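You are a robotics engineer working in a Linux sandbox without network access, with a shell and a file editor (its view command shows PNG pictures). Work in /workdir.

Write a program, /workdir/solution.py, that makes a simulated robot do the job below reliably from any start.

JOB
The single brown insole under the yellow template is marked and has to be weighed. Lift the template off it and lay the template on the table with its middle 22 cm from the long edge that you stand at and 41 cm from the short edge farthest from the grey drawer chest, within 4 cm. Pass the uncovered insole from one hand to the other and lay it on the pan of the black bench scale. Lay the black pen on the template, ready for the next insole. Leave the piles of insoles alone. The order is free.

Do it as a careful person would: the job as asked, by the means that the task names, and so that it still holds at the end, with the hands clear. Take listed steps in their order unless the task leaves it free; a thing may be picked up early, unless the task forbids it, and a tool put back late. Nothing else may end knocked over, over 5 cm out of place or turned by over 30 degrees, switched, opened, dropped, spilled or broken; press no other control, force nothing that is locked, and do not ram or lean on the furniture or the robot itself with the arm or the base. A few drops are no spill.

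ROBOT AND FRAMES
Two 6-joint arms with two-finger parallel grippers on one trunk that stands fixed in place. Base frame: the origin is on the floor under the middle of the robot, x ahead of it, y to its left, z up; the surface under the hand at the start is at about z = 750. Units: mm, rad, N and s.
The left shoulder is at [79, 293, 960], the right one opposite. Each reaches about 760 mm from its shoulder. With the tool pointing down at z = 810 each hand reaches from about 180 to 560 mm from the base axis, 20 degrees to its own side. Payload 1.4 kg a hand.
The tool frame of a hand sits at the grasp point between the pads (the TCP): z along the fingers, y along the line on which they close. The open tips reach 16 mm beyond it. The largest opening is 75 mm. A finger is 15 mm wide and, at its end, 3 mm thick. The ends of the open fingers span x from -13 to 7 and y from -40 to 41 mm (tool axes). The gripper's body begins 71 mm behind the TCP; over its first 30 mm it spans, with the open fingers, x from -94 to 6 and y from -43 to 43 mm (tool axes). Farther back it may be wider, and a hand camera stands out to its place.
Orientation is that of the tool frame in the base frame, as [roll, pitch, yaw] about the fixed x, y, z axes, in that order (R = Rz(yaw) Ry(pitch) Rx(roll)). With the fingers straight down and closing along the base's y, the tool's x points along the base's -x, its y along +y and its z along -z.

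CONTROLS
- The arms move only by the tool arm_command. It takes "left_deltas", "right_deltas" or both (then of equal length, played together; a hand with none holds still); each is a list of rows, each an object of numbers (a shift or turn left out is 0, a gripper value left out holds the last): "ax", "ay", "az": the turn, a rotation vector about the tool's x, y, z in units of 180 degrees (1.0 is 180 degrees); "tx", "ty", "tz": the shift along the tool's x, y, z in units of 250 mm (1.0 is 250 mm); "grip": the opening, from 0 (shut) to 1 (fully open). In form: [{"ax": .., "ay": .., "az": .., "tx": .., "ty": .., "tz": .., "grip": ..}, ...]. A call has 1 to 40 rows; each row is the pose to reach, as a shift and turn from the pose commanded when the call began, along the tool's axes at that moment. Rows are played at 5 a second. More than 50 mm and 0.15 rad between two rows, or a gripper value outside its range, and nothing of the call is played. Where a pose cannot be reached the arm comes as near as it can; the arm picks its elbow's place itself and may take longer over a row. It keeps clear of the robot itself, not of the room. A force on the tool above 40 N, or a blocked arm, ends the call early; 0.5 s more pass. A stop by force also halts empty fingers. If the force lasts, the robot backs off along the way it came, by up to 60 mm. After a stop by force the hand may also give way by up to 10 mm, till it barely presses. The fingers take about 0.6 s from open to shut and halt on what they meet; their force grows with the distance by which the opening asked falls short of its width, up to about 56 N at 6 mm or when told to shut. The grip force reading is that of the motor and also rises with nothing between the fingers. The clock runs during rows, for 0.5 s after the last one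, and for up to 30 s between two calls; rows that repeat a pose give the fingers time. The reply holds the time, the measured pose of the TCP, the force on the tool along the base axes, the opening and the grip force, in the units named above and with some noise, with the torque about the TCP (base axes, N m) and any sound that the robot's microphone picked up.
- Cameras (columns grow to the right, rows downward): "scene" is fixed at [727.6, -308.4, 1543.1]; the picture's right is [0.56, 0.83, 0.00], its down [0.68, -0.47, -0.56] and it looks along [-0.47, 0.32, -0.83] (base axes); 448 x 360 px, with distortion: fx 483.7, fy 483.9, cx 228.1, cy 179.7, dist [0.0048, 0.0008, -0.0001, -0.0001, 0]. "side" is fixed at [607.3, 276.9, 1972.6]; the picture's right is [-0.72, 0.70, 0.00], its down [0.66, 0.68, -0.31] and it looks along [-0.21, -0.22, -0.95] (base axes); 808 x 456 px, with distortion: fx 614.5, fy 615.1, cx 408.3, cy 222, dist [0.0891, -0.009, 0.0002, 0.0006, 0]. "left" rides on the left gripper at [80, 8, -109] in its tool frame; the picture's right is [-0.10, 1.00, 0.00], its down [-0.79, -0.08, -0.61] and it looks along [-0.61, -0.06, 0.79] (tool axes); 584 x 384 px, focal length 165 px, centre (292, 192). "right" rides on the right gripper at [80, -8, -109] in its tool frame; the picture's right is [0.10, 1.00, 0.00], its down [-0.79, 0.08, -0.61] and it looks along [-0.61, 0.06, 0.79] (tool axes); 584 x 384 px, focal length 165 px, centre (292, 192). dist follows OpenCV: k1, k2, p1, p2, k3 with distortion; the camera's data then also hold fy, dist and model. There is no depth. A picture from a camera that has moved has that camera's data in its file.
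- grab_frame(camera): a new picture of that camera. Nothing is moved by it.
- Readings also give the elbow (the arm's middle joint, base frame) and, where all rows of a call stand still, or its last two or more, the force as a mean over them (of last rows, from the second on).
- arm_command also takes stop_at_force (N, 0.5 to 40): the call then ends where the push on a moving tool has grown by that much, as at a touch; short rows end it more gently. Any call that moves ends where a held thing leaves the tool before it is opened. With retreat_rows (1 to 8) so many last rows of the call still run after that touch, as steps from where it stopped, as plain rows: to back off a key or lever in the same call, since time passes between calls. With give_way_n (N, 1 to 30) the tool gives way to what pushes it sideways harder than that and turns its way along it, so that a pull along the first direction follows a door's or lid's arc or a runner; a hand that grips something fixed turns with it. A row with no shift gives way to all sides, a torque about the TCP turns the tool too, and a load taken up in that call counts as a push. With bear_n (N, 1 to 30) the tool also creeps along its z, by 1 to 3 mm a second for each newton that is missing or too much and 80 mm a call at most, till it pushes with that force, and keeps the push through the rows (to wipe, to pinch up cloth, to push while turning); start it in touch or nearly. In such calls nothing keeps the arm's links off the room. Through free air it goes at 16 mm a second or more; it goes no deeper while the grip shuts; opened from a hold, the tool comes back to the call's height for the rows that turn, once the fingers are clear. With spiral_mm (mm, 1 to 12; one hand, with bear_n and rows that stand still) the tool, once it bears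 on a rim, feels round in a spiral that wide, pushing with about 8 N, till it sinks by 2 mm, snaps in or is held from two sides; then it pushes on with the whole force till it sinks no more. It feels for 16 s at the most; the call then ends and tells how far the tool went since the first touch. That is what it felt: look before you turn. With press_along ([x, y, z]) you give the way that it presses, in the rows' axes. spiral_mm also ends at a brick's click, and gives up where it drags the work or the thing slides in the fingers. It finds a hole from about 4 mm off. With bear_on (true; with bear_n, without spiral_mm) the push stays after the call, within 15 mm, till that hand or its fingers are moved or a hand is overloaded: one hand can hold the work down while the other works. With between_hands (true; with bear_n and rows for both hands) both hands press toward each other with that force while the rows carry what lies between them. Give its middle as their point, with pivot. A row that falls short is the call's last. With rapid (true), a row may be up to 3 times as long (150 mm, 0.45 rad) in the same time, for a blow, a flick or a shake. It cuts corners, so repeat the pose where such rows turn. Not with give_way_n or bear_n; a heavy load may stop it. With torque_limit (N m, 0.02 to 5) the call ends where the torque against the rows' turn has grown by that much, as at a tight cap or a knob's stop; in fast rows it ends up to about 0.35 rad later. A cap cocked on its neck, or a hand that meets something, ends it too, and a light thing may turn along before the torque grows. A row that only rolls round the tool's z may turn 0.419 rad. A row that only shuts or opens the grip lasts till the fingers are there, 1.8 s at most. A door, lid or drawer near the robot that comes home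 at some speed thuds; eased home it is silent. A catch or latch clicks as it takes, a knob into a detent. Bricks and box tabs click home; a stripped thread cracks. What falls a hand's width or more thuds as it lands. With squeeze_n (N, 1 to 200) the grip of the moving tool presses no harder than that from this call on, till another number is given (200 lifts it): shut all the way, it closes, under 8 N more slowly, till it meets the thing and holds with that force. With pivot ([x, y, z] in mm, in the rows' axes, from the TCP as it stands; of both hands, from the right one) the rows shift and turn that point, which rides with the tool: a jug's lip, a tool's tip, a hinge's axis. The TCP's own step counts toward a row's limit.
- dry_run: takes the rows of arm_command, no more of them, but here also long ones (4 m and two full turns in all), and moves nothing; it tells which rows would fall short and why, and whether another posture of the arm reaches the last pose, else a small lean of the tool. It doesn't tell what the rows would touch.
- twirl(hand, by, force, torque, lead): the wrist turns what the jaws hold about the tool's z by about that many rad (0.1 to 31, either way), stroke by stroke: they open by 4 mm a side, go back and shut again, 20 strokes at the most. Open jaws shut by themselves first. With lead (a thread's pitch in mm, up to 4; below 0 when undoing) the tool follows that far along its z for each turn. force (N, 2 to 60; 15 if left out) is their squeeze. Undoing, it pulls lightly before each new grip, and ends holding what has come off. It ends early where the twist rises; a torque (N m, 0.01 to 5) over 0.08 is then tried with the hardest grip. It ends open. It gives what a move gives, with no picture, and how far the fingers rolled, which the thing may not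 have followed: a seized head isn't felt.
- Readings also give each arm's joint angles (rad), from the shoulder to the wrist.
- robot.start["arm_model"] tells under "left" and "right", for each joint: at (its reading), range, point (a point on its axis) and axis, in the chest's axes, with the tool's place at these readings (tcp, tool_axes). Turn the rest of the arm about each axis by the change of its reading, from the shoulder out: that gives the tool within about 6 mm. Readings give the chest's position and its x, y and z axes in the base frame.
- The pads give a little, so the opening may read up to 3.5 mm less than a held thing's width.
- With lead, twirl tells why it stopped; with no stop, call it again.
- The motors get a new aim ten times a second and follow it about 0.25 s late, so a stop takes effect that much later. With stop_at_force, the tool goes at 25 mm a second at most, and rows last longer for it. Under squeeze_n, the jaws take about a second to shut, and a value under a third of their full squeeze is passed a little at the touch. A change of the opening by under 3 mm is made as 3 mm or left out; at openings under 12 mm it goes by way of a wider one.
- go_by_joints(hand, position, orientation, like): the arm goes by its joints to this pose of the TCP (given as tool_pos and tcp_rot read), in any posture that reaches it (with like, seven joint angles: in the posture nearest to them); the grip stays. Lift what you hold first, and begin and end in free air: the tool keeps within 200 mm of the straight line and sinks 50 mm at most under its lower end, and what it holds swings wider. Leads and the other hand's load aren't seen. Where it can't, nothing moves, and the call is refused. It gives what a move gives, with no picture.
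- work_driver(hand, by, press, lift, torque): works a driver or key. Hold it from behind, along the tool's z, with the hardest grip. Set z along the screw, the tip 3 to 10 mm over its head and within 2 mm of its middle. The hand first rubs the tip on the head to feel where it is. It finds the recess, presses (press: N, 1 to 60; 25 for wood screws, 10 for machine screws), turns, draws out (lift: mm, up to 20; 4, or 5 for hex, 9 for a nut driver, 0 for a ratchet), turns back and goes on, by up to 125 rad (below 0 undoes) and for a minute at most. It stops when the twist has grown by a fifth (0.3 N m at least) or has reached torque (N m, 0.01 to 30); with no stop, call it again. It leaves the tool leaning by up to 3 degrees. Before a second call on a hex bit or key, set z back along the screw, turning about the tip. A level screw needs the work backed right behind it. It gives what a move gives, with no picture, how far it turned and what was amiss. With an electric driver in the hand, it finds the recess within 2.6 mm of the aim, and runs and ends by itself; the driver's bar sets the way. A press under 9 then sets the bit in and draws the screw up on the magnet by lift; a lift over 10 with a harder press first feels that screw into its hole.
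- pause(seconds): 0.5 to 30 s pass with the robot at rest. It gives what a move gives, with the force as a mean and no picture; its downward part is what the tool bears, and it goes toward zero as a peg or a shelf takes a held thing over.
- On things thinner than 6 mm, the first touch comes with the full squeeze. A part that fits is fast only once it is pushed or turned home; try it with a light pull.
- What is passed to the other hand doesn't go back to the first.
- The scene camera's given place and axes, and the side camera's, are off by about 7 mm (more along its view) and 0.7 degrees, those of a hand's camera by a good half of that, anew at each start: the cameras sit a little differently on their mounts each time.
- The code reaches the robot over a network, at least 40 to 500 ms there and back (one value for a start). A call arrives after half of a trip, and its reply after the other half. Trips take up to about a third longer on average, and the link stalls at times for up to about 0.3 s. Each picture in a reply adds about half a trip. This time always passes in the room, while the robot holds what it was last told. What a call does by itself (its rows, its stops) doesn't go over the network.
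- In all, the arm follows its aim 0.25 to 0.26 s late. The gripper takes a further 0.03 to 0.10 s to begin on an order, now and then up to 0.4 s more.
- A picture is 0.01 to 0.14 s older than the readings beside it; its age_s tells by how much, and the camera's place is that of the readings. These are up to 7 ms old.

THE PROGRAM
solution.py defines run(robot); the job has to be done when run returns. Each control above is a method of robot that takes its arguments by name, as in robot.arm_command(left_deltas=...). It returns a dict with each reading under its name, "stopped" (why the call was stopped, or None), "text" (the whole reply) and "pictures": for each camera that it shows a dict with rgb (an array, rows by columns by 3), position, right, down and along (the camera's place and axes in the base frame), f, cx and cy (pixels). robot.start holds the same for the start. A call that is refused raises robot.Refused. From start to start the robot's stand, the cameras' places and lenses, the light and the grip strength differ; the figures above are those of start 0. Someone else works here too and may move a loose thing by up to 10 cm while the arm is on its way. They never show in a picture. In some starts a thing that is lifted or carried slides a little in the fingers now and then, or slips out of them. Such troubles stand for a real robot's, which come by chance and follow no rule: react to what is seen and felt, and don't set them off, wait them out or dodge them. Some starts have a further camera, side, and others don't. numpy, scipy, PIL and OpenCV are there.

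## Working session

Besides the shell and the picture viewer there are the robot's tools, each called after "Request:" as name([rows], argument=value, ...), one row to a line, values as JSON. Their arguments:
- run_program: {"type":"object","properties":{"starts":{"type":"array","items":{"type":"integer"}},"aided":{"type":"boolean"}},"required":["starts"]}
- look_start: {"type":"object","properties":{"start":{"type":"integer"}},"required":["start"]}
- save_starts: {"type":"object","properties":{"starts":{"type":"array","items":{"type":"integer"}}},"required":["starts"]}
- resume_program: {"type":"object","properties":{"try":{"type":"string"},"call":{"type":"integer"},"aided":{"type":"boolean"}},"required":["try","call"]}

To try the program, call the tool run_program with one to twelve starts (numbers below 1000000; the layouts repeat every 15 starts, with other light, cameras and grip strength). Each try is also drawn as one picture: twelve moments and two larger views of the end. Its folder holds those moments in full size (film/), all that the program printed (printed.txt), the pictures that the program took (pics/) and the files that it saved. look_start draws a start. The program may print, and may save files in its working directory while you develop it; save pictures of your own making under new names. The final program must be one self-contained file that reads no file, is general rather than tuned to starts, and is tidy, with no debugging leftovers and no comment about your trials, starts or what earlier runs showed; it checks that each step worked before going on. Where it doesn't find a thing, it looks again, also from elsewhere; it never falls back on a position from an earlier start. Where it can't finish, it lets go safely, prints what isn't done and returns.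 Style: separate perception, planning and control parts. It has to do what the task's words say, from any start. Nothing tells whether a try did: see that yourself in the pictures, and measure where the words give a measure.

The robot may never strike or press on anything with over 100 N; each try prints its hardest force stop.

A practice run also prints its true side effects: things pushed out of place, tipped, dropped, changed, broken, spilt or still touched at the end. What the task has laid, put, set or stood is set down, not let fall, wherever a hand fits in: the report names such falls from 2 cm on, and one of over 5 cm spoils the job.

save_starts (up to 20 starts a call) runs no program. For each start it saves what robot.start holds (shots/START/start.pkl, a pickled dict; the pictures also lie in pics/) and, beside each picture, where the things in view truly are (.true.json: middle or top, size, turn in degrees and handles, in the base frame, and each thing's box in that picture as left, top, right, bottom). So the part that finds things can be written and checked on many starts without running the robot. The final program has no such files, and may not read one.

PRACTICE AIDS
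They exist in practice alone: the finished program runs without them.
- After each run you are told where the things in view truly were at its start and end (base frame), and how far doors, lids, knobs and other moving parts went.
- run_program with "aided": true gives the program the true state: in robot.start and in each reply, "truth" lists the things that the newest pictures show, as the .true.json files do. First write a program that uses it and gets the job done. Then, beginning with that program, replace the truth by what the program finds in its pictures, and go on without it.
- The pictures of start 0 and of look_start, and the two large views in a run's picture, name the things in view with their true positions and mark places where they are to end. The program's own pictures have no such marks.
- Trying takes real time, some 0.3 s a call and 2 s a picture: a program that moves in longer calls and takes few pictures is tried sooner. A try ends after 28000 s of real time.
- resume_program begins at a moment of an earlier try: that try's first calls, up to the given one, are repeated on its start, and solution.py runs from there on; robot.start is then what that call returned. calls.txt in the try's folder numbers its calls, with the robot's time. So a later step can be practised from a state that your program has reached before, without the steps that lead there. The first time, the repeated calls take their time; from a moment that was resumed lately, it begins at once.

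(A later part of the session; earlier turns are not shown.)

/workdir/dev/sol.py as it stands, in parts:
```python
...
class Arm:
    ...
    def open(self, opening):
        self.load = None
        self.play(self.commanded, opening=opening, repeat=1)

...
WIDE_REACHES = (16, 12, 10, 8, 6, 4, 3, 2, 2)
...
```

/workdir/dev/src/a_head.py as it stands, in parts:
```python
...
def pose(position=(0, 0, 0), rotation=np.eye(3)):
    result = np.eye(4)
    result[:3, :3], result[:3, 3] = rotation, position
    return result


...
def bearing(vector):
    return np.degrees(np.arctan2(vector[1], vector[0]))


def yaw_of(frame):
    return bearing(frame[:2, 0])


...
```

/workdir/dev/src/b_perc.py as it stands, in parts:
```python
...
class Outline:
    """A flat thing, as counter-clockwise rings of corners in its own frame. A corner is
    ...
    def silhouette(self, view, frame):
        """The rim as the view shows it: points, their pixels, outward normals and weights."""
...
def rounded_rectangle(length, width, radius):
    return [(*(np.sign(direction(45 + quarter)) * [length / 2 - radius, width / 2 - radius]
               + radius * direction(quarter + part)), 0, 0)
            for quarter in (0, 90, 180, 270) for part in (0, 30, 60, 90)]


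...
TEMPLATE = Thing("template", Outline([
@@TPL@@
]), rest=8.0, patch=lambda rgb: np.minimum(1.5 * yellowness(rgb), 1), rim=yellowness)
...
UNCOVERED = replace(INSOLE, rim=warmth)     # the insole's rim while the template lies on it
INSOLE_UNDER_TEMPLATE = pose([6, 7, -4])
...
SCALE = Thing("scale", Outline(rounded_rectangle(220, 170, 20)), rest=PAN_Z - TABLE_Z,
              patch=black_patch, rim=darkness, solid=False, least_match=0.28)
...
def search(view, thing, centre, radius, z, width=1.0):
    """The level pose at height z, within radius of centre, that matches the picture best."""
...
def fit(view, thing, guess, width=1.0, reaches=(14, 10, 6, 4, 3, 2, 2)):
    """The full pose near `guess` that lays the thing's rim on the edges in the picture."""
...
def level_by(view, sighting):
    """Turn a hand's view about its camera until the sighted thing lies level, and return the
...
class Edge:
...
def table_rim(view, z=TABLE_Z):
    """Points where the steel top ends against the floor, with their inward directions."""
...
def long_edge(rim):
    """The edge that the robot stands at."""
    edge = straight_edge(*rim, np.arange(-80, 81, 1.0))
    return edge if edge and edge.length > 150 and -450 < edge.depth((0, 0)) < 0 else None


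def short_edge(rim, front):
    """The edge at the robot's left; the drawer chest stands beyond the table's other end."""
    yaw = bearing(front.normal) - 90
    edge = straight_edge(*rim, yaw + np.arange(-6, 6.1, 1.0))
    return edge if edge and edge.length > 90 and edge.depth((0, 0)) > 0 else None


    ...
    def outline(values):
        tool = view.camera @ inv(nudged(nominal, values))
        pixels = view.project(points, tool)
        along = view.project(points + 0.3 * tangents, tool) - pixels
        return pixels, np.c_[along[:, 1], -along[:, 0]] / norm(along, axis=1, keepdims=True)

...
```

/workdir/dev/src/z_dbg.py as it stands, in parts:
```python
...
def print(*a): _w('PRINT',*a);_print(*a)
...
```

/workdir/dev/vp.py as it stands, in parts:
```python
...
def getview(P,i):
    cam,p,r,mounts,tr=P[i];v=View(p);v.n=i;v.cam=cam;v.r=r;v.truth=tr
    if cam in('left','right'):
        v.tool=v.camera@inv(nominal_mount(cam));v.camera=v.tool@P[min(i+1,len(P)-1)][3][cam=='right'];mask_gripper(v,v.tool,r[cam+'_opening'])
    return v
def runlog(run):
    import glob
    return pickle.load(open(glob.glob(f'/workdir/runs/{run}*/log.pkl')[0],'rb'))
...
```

```bash
cd /workdir; cat > dev/tr.sh <<'E'
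#!/bin/bash
# tr.sh run_start t0 t1 [mv]
f=$(ls /workdir/runs/*$1*/trace.txt | tail -1)
awk -v a=$2 -v b=$3 '$1>=a && $1<=b' $f | { if [ -z "$4" ]; then grep -v '  mv'; else cat; fi; } | cut -c1-170
E
chmod +x dev/tr.sh; echo 101; dev/tr.sh 014_start101 62 90 1; echo 102; dev/tr.sh 014_start102 10 40 1; echo 103;  dev/tr.sh 014_start103 10 40
```

```text
101
  62.6     mv l [528.3  24.  753.3] err [ 4.4 -1.6  7.2] F [-0.7  2.9  1.4] o 34.0 31.5   
  64.2     mv l [527.1  25.  752.6] err [ 3.2 -0.8  6.6] F [-2.5  2.4  1.8] o 48.1 0.1   
  66.0     mv l [525.1  26.8 812.6] err [ -1.8   1.7 -10. ] F [ 2.2 -2.3 -2.8] o 48.1 0.1   
  66.0 == look_back
  67.5     mv l [520.3  26.  870.1] err [ 2.2 -0.2  5.7] F [ 7.4 -4.   1.2] o 75.1 0.1   
  67.5   search 10 template 0.76 [533.4  21.8 758. ] -48
  67.5   fit 10 template 0.99 w1.00 [538.7  18.6 747.1] [  2.4   0.4 -47.6]
  71.9     mv l [270.1 379.  977.9] err [ 0.2 -1.  -2.1] F [-2.5 -1.7 -2.4] o 75.1 0.0   
  71.9 == calibrate
  75.7     mv r [469.2  40.  837.5] err [ 0.8 -1.4  2.5] F [-9.7 -8.5 -1.7] o 75.1 0.0   
  75.7   mount 0.87 [ 1.2  0.1 -1.1]
  75.7 == pick
  75.7 plan left -77 0.0 38 [584.4 167.2 745.7] [  0.    0.  -47.1]
  80.1     mv r [ 266.3 -380.3  979.7] err [-3.5 -0.2 -0.4] F [-0.9  1.1 -3.7] o 75.1 0.1   
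  83.3     mv l [561.1 192.2 880.7] err [-3.   3.   5.7] F [-13.7   2.   -2.7] o 75.1 0.1   
  83.3   mount 0.81 [ 0.8 -3.2  5.4]
  83.3   search 12 insole 0.75 [572.4 183.2 756. ] -48
  83.3   fit 12 insole 1.00 w1.00 [577.1 177.3 747.1] [  1.7   3.9 -48. ]
  85.9     mv l [525.4 229.3 786.2] err [ 0.2 -1.3 -5.1] F [ 0.3 -1.3 -0.7] o 75.1 0.0   
  87.0     mv l [525.7 229.4 792. ] err [ 0.5 -2.4 -4.3] F [ 3.9 -0.3 -2.1] o 75.1 0.1   
  87.0   fit 13 insole 0.26 w1.00 [664.9 181.9 736.7] [  1.    2.8 -40. ]
  87.0 PRINT Setback in passing the insole from hand to hand onto the scale: the insole has moved.
  87.0 == recover
102
  10.8     mv l [553.9 124.8 879.2] err [ 0.4 -0.8  4.2] F [-12.2   4.7  -3.6] o 75.0 0.1   
  10.8   mount 0.90 [ 2.  2. -3.]
  10.8   search 3 template 0.83 [581.3  95.3 758. ] -48
  10.8   fit 3 template 0.93 w1.00 [578.4  98.6 760.1] [  6.5  -0.6 -48.2]
  12.6     mv l [560.7 115.2 795.9] err [ 0.3  0.8 -6.8] F [ 4.9 -0.8 -0.6] o 44.0 0.1   
  13.5     mv l [559.4 115.  801.2] err [-0.8  1.6 -8.3] F [ 4.6 -1.7 -0.4] o 44.0 0.1   
  13.5   fit 4 template 0.96 w1.00 [576.8  93.8 762. ] [  6.3  -0.9 -47.3]
  13.5  follow template [-26.8   5.3  40.5]
  14.8     mv l [565.  110.5 794.8] err [2.7 1.3 7.6] F [-5.   2.2  1.5] o 44.0 0.1   
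  15.7     mv l [559.5 111.2 774.9] err [1.2 1.6 3.8] F [-7.7  2.9  1.3] o 44.0 0.0   
  16.6     mv l [560.  110.5 776.7] err [0.2 1.1 1.8] F [-5.1  1.6  0.7] o 44.0 0.0   
  16.6   fit 5 template 0.98 w1.00 [574.5  92.6 761. ] [  6.5  -0.8 -47.5]
  16.6  follow template [-23.6   3.1  16.2]
  17.8     mv l [562.9 108.4 776.6] err [ 3.3 -0.7  7.5] F [ 1.6 -0.5  1.4] o 44.0 0.2   
  18.7     mv l [560.3 109.9 771.7] err [ 4.1 -1.   8.4] F [ 1.8 -0.6  1.2] o 44.0 0.1   
  19.6     mv l [557.8 110.3 769.2] err [ 2.4 -1.   6.8] F [ 1.3 -0.6  1.3] o 44.0 0.1   
  20.4     mv l [557.7 110.6 768.9] err [ 0.7 -0.6  4.9] F [-3.4  1.1  1.9] o 44.0 0.3   
  21.3     mv l [558.1 111.  769.1] err [-0.6  0.1  3.2] F [-5.6  1.7  2.1] o 44.0 0.0   
  21.3   fit 6 template 0.98 w1.00 [575.1  93.1 760.2] [  6.3  -0.8 -47.3]
  21.3  follow template [-24.6   1.1   9.5]
  22.5     mv l [559.2 109.4 767.6] err [ 0.4 -1.4  4.2] F [ 2.7 -0.3  0.8] o 44.0 0.1   
  23.4     mv l [560.4 110.5 766.8] err [ 1.6 -0.3  5.9] F [-0.5  0.4  1.8] o 44.0 0.1   
  24.3     mv l [560.2 111.  763.8] err [1.4 0.2 5.4] F [0.1 0.7 1.1] o 44.0 0.0   
  25.2     mv l [561.2 110.7 763.4] err [ 2.4 -0.1  7.5] F [ 2.7 -1.4  0.7] o 44.0 0.1   
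  26.1     mv l [561.7 110.3 762.9] err [ 2.8 -0.5  9.5] F [-1.7 -1.1  2.7] o 44.0 0.1   
  26.1 touch True [561.7 110.3 762.9]
  26.1   fit 7 template 0.96 w1.00 [574.7  93.3 760.2] [  6.4  -0.9 -47.3]
  26.1  follow template [-22.2   2.2   3. ]
  26.1 == seize
  26.1 PRINT Setback in laying the template at its place on the table: the fingers are not astride the template.
  26.1 == recover
  27.5     mv l [561.7 110.2 762.9] err [ 2.8 -0.6  9.5] F [-1.3  0.6  3. ] o 44.0 0.2   
  29.4     mv l [559.4 111.5 850.4] err [-2.1  1.3 -9.6] F [ 3.2 -1.2 -2.8] o 44.0 0.2   
  29.4 == pick
  29.4 plan left -23 0 35 [529.7 -57.3 758. ] [  0.    0.  -46.5]
  30.7     mv l [555.1 116.5 878.8] err [0.6 1.2 3.8] F [-11.9   4.3  -2.2] o 75.0 0.0   
  30.7   mount 0.91 [ 1.9  2.  -2.9]
  30.7   search 8 template 0.82 [580.7  95.3 758. ] -48
  30.7   fit 8 template 0.96 w1.00 [578.5  97.2 759.8] [  6.4  -0.8 -48.3]
  32.5     mv l [559.1 111.6 796.3] err [-1.3 -1.5 -6. ] F [ 7.4 -3.3 -1.3] o 44.0 0.0   
  33.4     mv l [559.1 113.8 800.8] err [-2.9 -0.6 -7.5] F [ 6.1 -2.6 -1.8] o 44.0 0.1   
  33.4   fit 9 template 0.97 w1.00 [577.5  96.2 761.3] [  6.4  -0.9 -47.1]
  33.4  follow template [-25.7   2.8  39.8]
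  34.6     mv l [568.5 111.3 796.9] err [ 3.3 -2.4 11.1] F [-0.8 -0.3  2.4] o 44.0 0.0   
  35.5     mv l [557.8 114.2 772.3] err [-0.4 -1.5  5.4] F [-6.7  2.9  2.2] o 44.0 0.0   
  36.4     mv l [560.2 114.8 774.1] err [-1.8 -0.1  1.4] F [0.1 0.3 0.8] o 44.0 0.1   
  37.3     mv l [561.4 114.7 775.2] err [-2.1  1.2 -1.4] F [-3.6  0.9  0. ] o 44.0 0.1   
  38.1     mv l [561.2 113.7 775.5] err [-2.5  1.5 -4. ] F [-1.8  0.6 -1. ] o 44.0 0.1   
  38.1   fit 10 template 0.97 w1.00 [575.6  93.6 760.6] [  6.3  -0.9 -47.2]
  38.1  follow template [-25.1   5.   14.8]
  39.4     mv l [562.7 111.8 775.9] err [-0.4  2.1  1.5] F [-1.8  0.5  0.5] o 44.0 0.0   
103
  10.0   mount 0.88 [ 6.  -1.8 -0.2]
  10.0   search 2 template 0.75 [536. 184. 758.] -42
  10.0   fit 2 template 0.97 w1.00 [542.1 171.  742.1] [ -2.6   5.3 -44.7]
  10.0   fit 2 insole 0.77 w1.00 [550.  167.8 730.7] [ -4.8   4.9 -45.1]
  10.0   long [446.4 228. ] -44.8 421
  10.0   short [840.5 296.3] -135.1 417
  10.0 goal [539.2  12.  758. ] [  0.    0.  -45.1]
  10.0 == pick
  10.0 plan left -23 0 35 [539.2  12.  758. ] [  0.    0.  -45.1]
  12.1   mount 0.94 [ 6.1 -1.7  0. ]
  12.1   search 3 template 0.75 [552.1 183.  758. ] -45
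  12.1   fit 3 template 0.96 w1.00 [560.1 177.6 746.3] [  0.5   4.6 -44.5]
  14.7   fit 4 template 0.99 w1.00 [568.3 174.1 743.4] [ -0.6   4.4 -44.3]
  14.7  follow template [-30.9  -1.1  47.2]
  18.4   fit 5 template 0.98 w1.00 [571.6 172.7 744.1] [ -1.1   4.4 -44.3]
  18.4  follow template [-27.1   1.3  15. ]
  20.4   fit 6 template 0.98 w1.00 [572.2 172.  744.3] [ -0.9   4.3 -44.4]
  20.4  follow template [-24.3   3.2   9.3]
  25.8 touch True [560.8 189.2 749. ]
  25.8   fit 7 template 0.98 w1.00 [573.  171.5 744.5] [ -1.    4.3 -44.3]
  25.8  follow template [-22.1   4.7   3.1]
  25.8 == seize
  25.8 PRINT Setback in laying the template at its place on the table: the fingers are not astride the template.
  25.8 == recover
  29.2 == pick
  29.2 plan left -23 0 35 [539.2  12.  758. ] [  0.    0.  -45.1]
  30.3   mount 0.84 [ 6.1 -1.7 -0.1]
  30.3   search 8 template 0.73 [555.  179.5 758. ] -45
  30.3   fit 8 template 0.95 w1.00 [558.4 176.6 749.7] [  0.1   4.6 -44.5]
  33.8   fit 9 template 0.97 w1.00 [567.9 174.  743.7] [ -0.8   4.3 -44.3]
  33.8  follow template [-33.   -3.1  49.3]
  36.0   fit 10 template 0.98 w1.00 [571.7 172.3 744.1] [ -1.2   4.3 -44.3]
  36.0  follow template [-26.3   1.5  18. ]
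  38.9   fit 11 template 0.97 w1.00 [572.2 171.2 744.2] [ -0.8   4.3 -44.4]
  38.9  follow template [-24.4   2.7   9.8]
```

```bash
cd /workdir; cat > dev/sumr.py <<'E'
import sys,glob,re
for d in sorted(glob.glob(f'/workdir/runs/{sys.argv[1]}_start*')):
    L=open(d+'/trace.txt').read().split('\n');o=d.split('_start')[1]+':'
    for i,l in enumerate(L):
        if '== seize' in l: o+=' '+re.sub(r'\s+',' ',L[i-1].split('follow')[1]).replace('template','T').replace('insole','I').replace('pen','P').strip()
        if ' goal ' in l: o+=' G'+l.split('goal')[1].split(']')[0][:13]+']'
    print(o)
    for l in L:
        if 'PRINT Setback' in l or 'stopped' in l or 'OOR' in l or 'sound' in l: print('     ',l[:7],l[7:].split('Setback in')[-1][-150:])
E
python3 dev/sumr.py 014; echo 104; dev/tr.sh 014_start104 24 48 1; echo 103; dev/tr.sh 014_start103 170 260 | grep -v follow | grep -v 'fit.*pen'
```

```text
101: G [538.4  11.2] T [-21.1 2.4 2.5]
        87.0   passing the insole from hand to hand onto the scale: the insole has moved.
102: G [529.7 -57.3] T [-22.2 2.2 3. ] T [-24.1 3.5 2.8] I [-77.9 -2.4 -2.5] I [-8.1 -2.8 -9.6] P [-1.5 2.1 -4.6]
        26.1   laying the template at its place on the table: the fingers are not astride the template.
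103: G [539.2  12. ] T [-22.1 4.7 3.1] T [-22.2 4.2 2.8] I [-76.3 0.9 -2. ] I [-6.3 -3.6 -8.4] P [-3.6 3.4 -4.1] P [-1.7 2.8 -4.4] P [-2.1 3.4 -4.7]
        25.8   laying the template at its place on the table: the fingers are not astride the template.
       194.3   laying the pen on the template: the template is not where it was.
       252.1   laying the pen on the template: the template is not where it was.
104: G [536.7  12.3] T [-22.7 4. 2.9] T [-21. 4.3 2.4] I [-76.9 0.7 -1.8] I [ -8.4 -5.1 -10.4] P [ 1.2 1.8 -5.2]
        35.2    mv l [558.2 185.1 789.4] err [-3.9  1.3 -9.2] F [-0.7  0.5 -0.2] o 17.2 0.0 stopped in row 5 (left hand): the held thing left the tool; the comman  
        36.9   laying the template at its place on the table: the template slipped out of the left hand.
105: G [480.2 -49.8] T [-23.2 1.8 2.9] I [-78.8 -2.2 -2. ] I [-5.5 -5.2 -8.1] P [ 2.5 1.4 -6.6]
106: G [578.4  46.5] T [-22.1 4.3 2.1] I [-76.6 1.2 -3. ] I [ -5.9 -3.9 -11.1] P [-0.7 0.4 -7.5]
104
  24.5     mv l [557.1 185.1 766. ] err [ 0.8 -0.6  0.7] F [ 1.4  0.2 -0.2] o 43.9 0.0   
  25.4     mv l [557.6 185.  765.6] err [ 1.3 -0.7  2.8] F [-1.3 -0.2  2.8] o 43.9 0.1   
  26.3     mv l [558.6 184.8 766.1] err [ 2.2 -0.9  5.8] F [ 3.8 -1.2  0.2] o 43.9 0.1   
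  27.2     mv l [559.9 186.  765.4] err [3.4 0.3 7.6] F [0.1 0.3 3.6] o 43.9 0.1   
  28.1     mv l [559.2 185.5 762.7] err [ 2.7 -0.2  7.4] F [ 0.9 -1.   2. ] o 43.9 0.0   
  29.0     mv l [559.5 185.5 762.2] err [ 3.  -0.2  9.4] F [-1.2  0.1  2.9] o 43.9 0.1   
  29.8     mv l [559.8 185.  761.5] err [ 3.3 -0.6 11.2] F [-2.1  0.4  3.7] o 43.9 0.1   
  30.7     mv l [560.1 185.4 760.9] err [ 3.6 -0.2 13.1] F [-2.7 -0.1  4.7] o 43.9 0.3   
  30.7 touch True [560.1 185.4 760.9]
  30.7   fit 7 template 0.98 w1.00 [573.4 167.2 759.1] [  2.   -1.4 -43.4]
  30.7  follow template [-22.7   4.    2.9]
  30.7 == seize
  33.1     mv l [562.4 183.7 760.7] err [ 5.7 -1.8 12.8] F [-5.6  1.2  4.9] o 33.9 31.3   
  35.2     mv l [558.2 185.1 789.4] err [-3.9  1.3 -9.2] F [-0.7  0.5 -0.2] o 17.2 0.0 stopped in row 5 (left hand): the held thing left the tool; the comman  
  36.9 PRINT Setback in laying the template at its place on the table: the template slipped out of the left hand.
  36.9 == recover
  38.2     mv l [557.8 185.2 789. ] err [-0.4  0.1 -0.4] F [-1.3 -0.3  0.1] o 43.6 0.0   
  39.6     mv l [555.3 186.1 849.4] err [ -2.2   0.9 -10.6] F [ 0.7 -0.3 -2.7] o 43.6 0.0   
  39.6 == pick
  39.6 plan left -23 0 35 [536.7  12.3 758. ] [  0.    0.  -44.9]
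  40.9     mv l [551.9 189.9 878. ] err [0.1 2.2 3. ] F [ 0.9  0.9 -0.2] o 74.7 0.0   
  40.9   mount 0.96 [3.6 3.6 1.5]
  40.9   search 8 template 0.79 [569.4 167.2 758. ] -45
  40.9   fit 8 template 0.94 w1.00 [566.1 171.1 762.1] [  3.   -0.3 -45.6]
  42.7     mv l [548.8 185.8 800. ] err [-0.7 -1.7 -4.9] F [ 6.8 -1.  -2.3] o 43.8 0.0   
  43.6     mv l [549.3 187.2 803.8] err [-1.  -1.9 -6.2] F [ 4.1 -1.4 -3.3] o 43.8 0.1   
  43.6   fit 9 template 0.97 w1.00 [567.5 172.4 761.8] [  2.6  -0.7 -45.3]
  43.6  follow template [-23.4  -1.   42.2]
  44.8     mv l [557.1 189.2 791.7] err [ 3.6 -2.3  6.8] F [-0.2 -0.9  3.1] o 43.8 0.1   
  45.6     mv l [550.3 190.2 776. ] err [ 1.8 -1.9  4.3] F [-0.9  0.1  2.4] o 43.8 0.0   
  46.5     mv l [548.2 190.4 775.2] err [-1.8 -1.3  1. ] F [-6.3  1.1  0.7] o 43.8 0.1   
  47.4     mv l [553.6 189.8 780.5] err [-0.2 -1.3  3. ] F [-4.1  0.7  0.8] o 43.8 0.0   
  47.4   fit 10 template 0.96 w1.00 [567.2 172.1 760.9] [  2.3  -0.6 -45.3]
  47.4  follow template [-22.5   3.2  20. ]
103
 182.8 touch True [380.4  73.4 745.7]
 182.8 == seize
 188.5  load pen [-4.  -0.3 -7.7] [ 1.  -1.2  0.2] 8.3 33.5
 188.5 == carry
 192.3  load pen [-7.8 -0.3 -3.2] [ 1.  -2.3 -0.2] 8.3 33.0
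 194.3  load pen [-6.4 -0.3 -2.9] [ 1.3 -3.9 -0.1] 8.3 33.3
 194.3   search 39 template 0.40 [529.8  24.1 758. ] -45
 194.3 PRINT Setback in laying the pen on the template: the template is not where it was.
 194.3 == recover
 198.3 == set_down
 209.8 touch True [377.8  76.9 744. ]
 220.4   search 40 template 0.86 [538.   2. 758.] -45
 220.4   search 41 template 0.88 [540.  -2. 758.] -45
 220.4 == pick
 220.4 plan left 0 0 30 [547.8  -8.4 765. ] [  0.   0. -45.]
 226.3   mount 0.82 [ 5.9 -1.5 -0.1]
 226.3   search 42 pen 0.63 [366.2  82.7 755. ] -108
 241.8 touch True [381.8  75.9 746. ]
 241.8 == seize
 247.4  load pen [-3.5 -0.4 -7.1] [ 0.6 -1.2 -0.1] 8.5 23.8
 247.4 == carry
 252.1  load pen [-8.2 -0.6 -4.4] [ 0.9 -1.  -0.8] 8.5 23.9
 252.1   search 48 template 0.44 [532.  16. 758.] -45
 252.1 PRINT Setback in laying the pen on the template: the template is not where it was.
 252.1 == recover
 256.0 == set_down
```

```bash
cd /workdir; python3 dev/vp.py 014_start101 2 1.3 0 0 584 384 12 13; ls runs/014_start101/film
```

```text
00_0s.png
01_6s.png
02_16s.png
03_22s.png
04_28s.png
05_39s.png
06_44s.png
07_56s.png
08_62s.png
09_68s.png
10_83s.png
11_88s.png
```

View /workdir/dev/out/t.png

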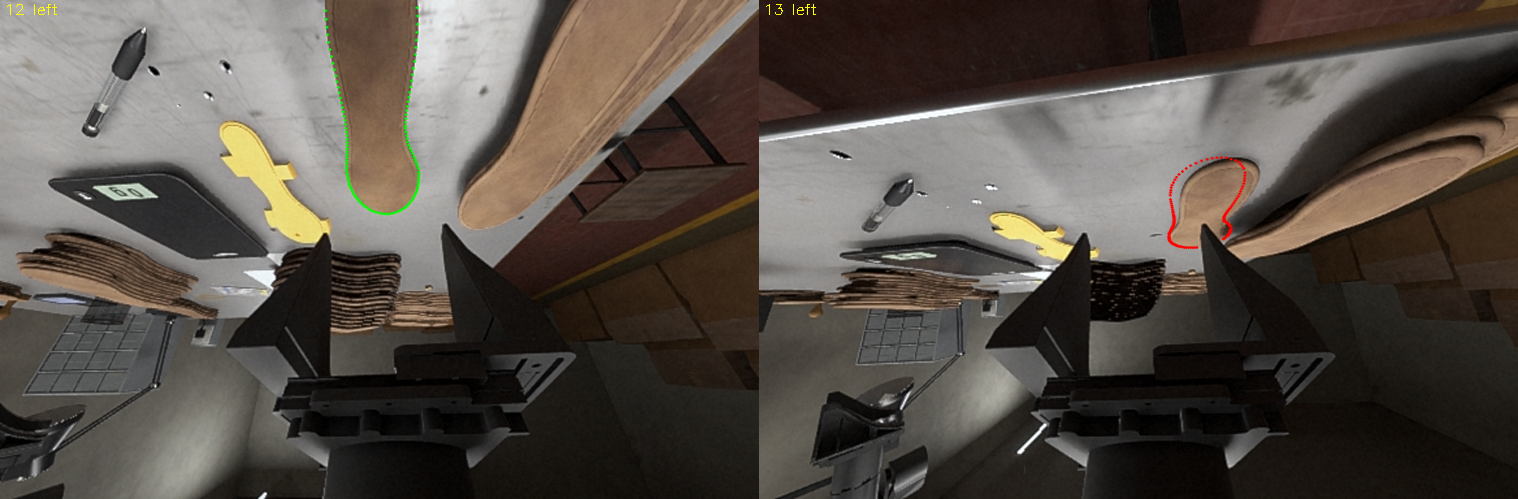

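```bash
cd /workdir; cat > dev/t4.py <<'E'
from vp import *
import glob,json,os
np.set_printoptions(precision=1,suppress=True,linewidth=200)
U=np.array([1,1])/2**.5;V=np.array([1,-1])/2**.5
STANDS=np.array([(501,98.5),(607.5,205),(608,63),(537,134),(572,98),(572,169)])
for d in sorted(glob.glob('/workdir/runs/'+sys.argv[1]+'*')):
    L,P=runlog(os.path.basename(d));o=d[-4:]
    v=getview(P,0);r=search(v,TEMPLATE,(450,0),400,758);c=STANDS[np.argmin(norm(STANDS-r.pose[:2,3],axis=1))];goal=c+[-34,-155]
    for i in range(3):
        v=getview(P,i);r=search(v,TEMPLATE,(450,0),400,758);z=750
        if v.cam=='left':
            f=fit(v,TEMPLATE,r.pose,1,WIDE_REACHES);b=fit(v,UNCOVERED,f.pose@INSOLE_UNDER_TEMPLATE);c0=v.camera.copy();z=level_by(v,b)-6;T=v.camera@inv(c0)@f.pose
        else: T=r.pose
        e=T[:2,3]-c
        rim=table_rim(v,z);Lg=long_edge(rim);S=short_edge(rim,Lg or Edge(V,0,0))
        o+=' | %s T v%3.0f u%3.0f'%(v.cam,e@V,e@U)+' L'+(' %3.0f %4.1f'%((Lg.point-goal)@V+220,bearing(Lg.normal)+45) if Lg else ' '*9)+' S'+(' %3.0f'%((S.point-goal)@U-410) if S else ' '*4)
    print(o)
E
python3 dev/t4.py 014
```

```text
t101 | side T v  5 u  1 L   6 -0.3 S  -5 | scene T v  5 u -2 L   8 -0.1 S  -3 | left T v -1 u -1 L   0 -3.7 S  -1
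t102 | side T v-11 u -6 L -10 -0.1 S -12 | scene T v  4 u  1 L   8  0.9 S     | left T v -6 u -4 L  -7 -4.3 S  -1
t103 | side T v  1 u -1 L  -0 -0.1 S  -4 | scene T v  4 u -4 L   7 -0.5 S     | left T v  1 u  3 L   4  0.2 S   4
t104 | side T v -4 u -8 L  -1 -0.2 S -13 | scene T v -2 u  5 L   3 -0.5 S     | left T v -5 u  6 L   1  0.9 S  11
t105 | side T v -3 u -4 L          S     | scene T v 22 u 44 L  30  1.1 S  34 | left T v-10 u  1 L  -7 -1.9 S   4
t106 | side T v 12 u  5 L  13 -0.2 S     | scene T v -6 u  7 L  -2  0.4 S   2 | left T v -1 u  1 L   1  0.1 S   1
```

```bash
cd /workdir/dev; cat > t5.py <<'E'
from vp import *
import glob,os
np.set_printoptions(precision=1,suppress=True,linewidth=200)
d=lambda M:'%s %s'%(M[:3,3],np.degrees(Rotation.from_matrix(M[:3,:3]).as_euler('xyz')))
STANDS=np.array([(501,98.5),(607.5,205),(608,63),(537,134),(572,98),(572,169)])
ims=[]
for run in ('013','014_start102','014_start103','014_start105','014_start106'):
    L,P=runlog(run)
    v=getview(P,0);r=search(v,TEMPLATE,(450,0),400,758);c=STANDS[np.argmin(norm(STANDS-r.pose[:2,3],axis=1))]+[-134,-310]
    idx=[i for i in range(len(P)) if P[i][0]=='right'];
    for i in [idx[0]]+idx[-2:]:
        v=getview(P,i);o=f'{run[-3:]} {i}'
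        r=search(v,SCALE,c+[20,20],160,768);o+=' s %.2f %s %.0f'%(r.quality,r.pose[:2,3]-c,yaw_of(r.pose))
        for dz in (0,-10):
            S=replace(SCALE,outline=Outline([(x,y,0,dz) for x,y,_,_ in rounded_rectangle(220,170,20)]))
            f=fit(v,S,r.pose,1,WIDE_REACHES);o+=' | %.2f %s'%(f.quality,d(pose([-c[0],-c[1],-768])@f.pose))
        print(o)
        im=P[i][1]['rgb'][:,:,::-1].copy()
        for u in S.outline.silhouette(v,f.pose)[1]: cv2.circle(im,tuple(np.round(u*16).astype(int)),14,(0,255,0),-1,cv2.LINE_AA,4)
        ims.append(im[:290,40:560])
cv2.imwrite('out/t.png',np.vstack([np.hstack(ims[i:i+3]) for i in range(0,12,3)]))
E
python3 t5.py
```

```text
013 12 s 0.38 [12. -6.] -42 | 0.86 [ 20.6 -12.4 -11.4] [ -1.6  -3.  -42.5] | 0.86 [ 18.4 -11.5  -3.2] [ -1.4   0.7 -42.1]
013 27 s 0.22 [ -8. -42.] -132 | 0.55 [ 12.  -38.8   3.2] [  -7.7   -0.8 -132.7] | 0.55 [ 12.  -38.8   3.2] [  -7.7   -0.8 -132.7]
013 28 s 0.45 [-2. -8.] -42 | 0.69 [-2.2 -3.4 -6.3] [  1.2  -0.6 -42.1] | 0.73 [-0.9 -2.3 -6.4] [  0.2  -0.5 -42.1]
102 16 s 0.35 [-2. -6.] 135 | 0.90 [  9.2 -14.2  -9.8] [  3.4   1.7 134.9] | 0.89 [ 12.5 -17.4 -10.4] [  3.2   0.6 135. ]
102 30 s 0.21 [-20. -44.] -135 | 0.45 [-11.8 -37.9   1.9] [  -1.6   -4.5 -137. ] | 0.45 [-11.8 -37.9   1.9] [  -1.6   -4.5 -137. ]
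102 31 s 0.49 [-10.  -6.] 135 | 0.77 [-6.4 -0.4 -5.5] [  2.1  -2.1 135.4] | 0.72 [-4.8  1.2 -6. ] [  3.2  -2.2 135.4]
103 16 s 0.35 [12.  2.] 138 | 0.67 [ 22.   -2.3 -21.4] [ -9.2   3.  138.7] | 0.66 [ 22.9  -4.4 -19.7] [ -9.2   1.4 138.8]
103 30 s 0.35 [14.  0.] 138 | 0.64 [6.2 1.8 1.3] [ -1.1   2.5 138.9] | 0.55 [11.7  2.7  0.7] [ -0.5   1.5 137.6]
103 31 s 0.51 [4. 2.] -42 | 0.65 [ 7.1  4.1 -1.3] [  0.7  -0.2 -41.3] | 0.61 [ 6.2  4.8 -0.9] [  1.2  -1.3 -41. ]
105 11 s 0.37 [ 10. -10.] -42 | 0.71 [ 13.3 -11.2 -13. ] [  6.5  -1.3 -42.5] | 0.72 [ 12.8 -12.5  -8.7] [  6.3   1.  -42.6]
105 26 s 0.23 [ -6. -12.] -39 | 0.60 [ 3.  -2.4 -3.3] [ -1.2  -0.7 -42.6] | 0.62 [ 4.9 -0.2 -3.5] [ -1.5  -0.8 -43.3]
105 27 s 0.51 [ -4. -10.] 138 | 0.71 [-4.2 -5.7 -3.3] [ -0.9   0.4 137.6] | 0.75 [-2.8 -4.2 -3.7] [ -0.1   0.4 137.6]
106 13 s 0.38 [ 16. -12.] 135 | 0.74 [ 20.6 -10.5 -20. ] [ -5.3   6.2 132.7] | 0.70 [ 35.7 -20.  -31.4] [ -5.1   9.1 131.7]
106 29 s 0.21 [ -2. -14.] 138 | 0.64 [ 5.8  0.5 -3.4] [  1.5   1.5 133.9] | 0.63 [ 4.3 -1.2 -3.2] [  1.1   1.5 133.8]
106 30 s 0.47 [  0. -12.] -45 | 0.66 [ 5.2 -4.5 -7.2] [ -2.7   0.5 -45.3] | 0.61 [ 6.5  0.2 -6.9] [ -3.5  -1.8 -44.8]
```

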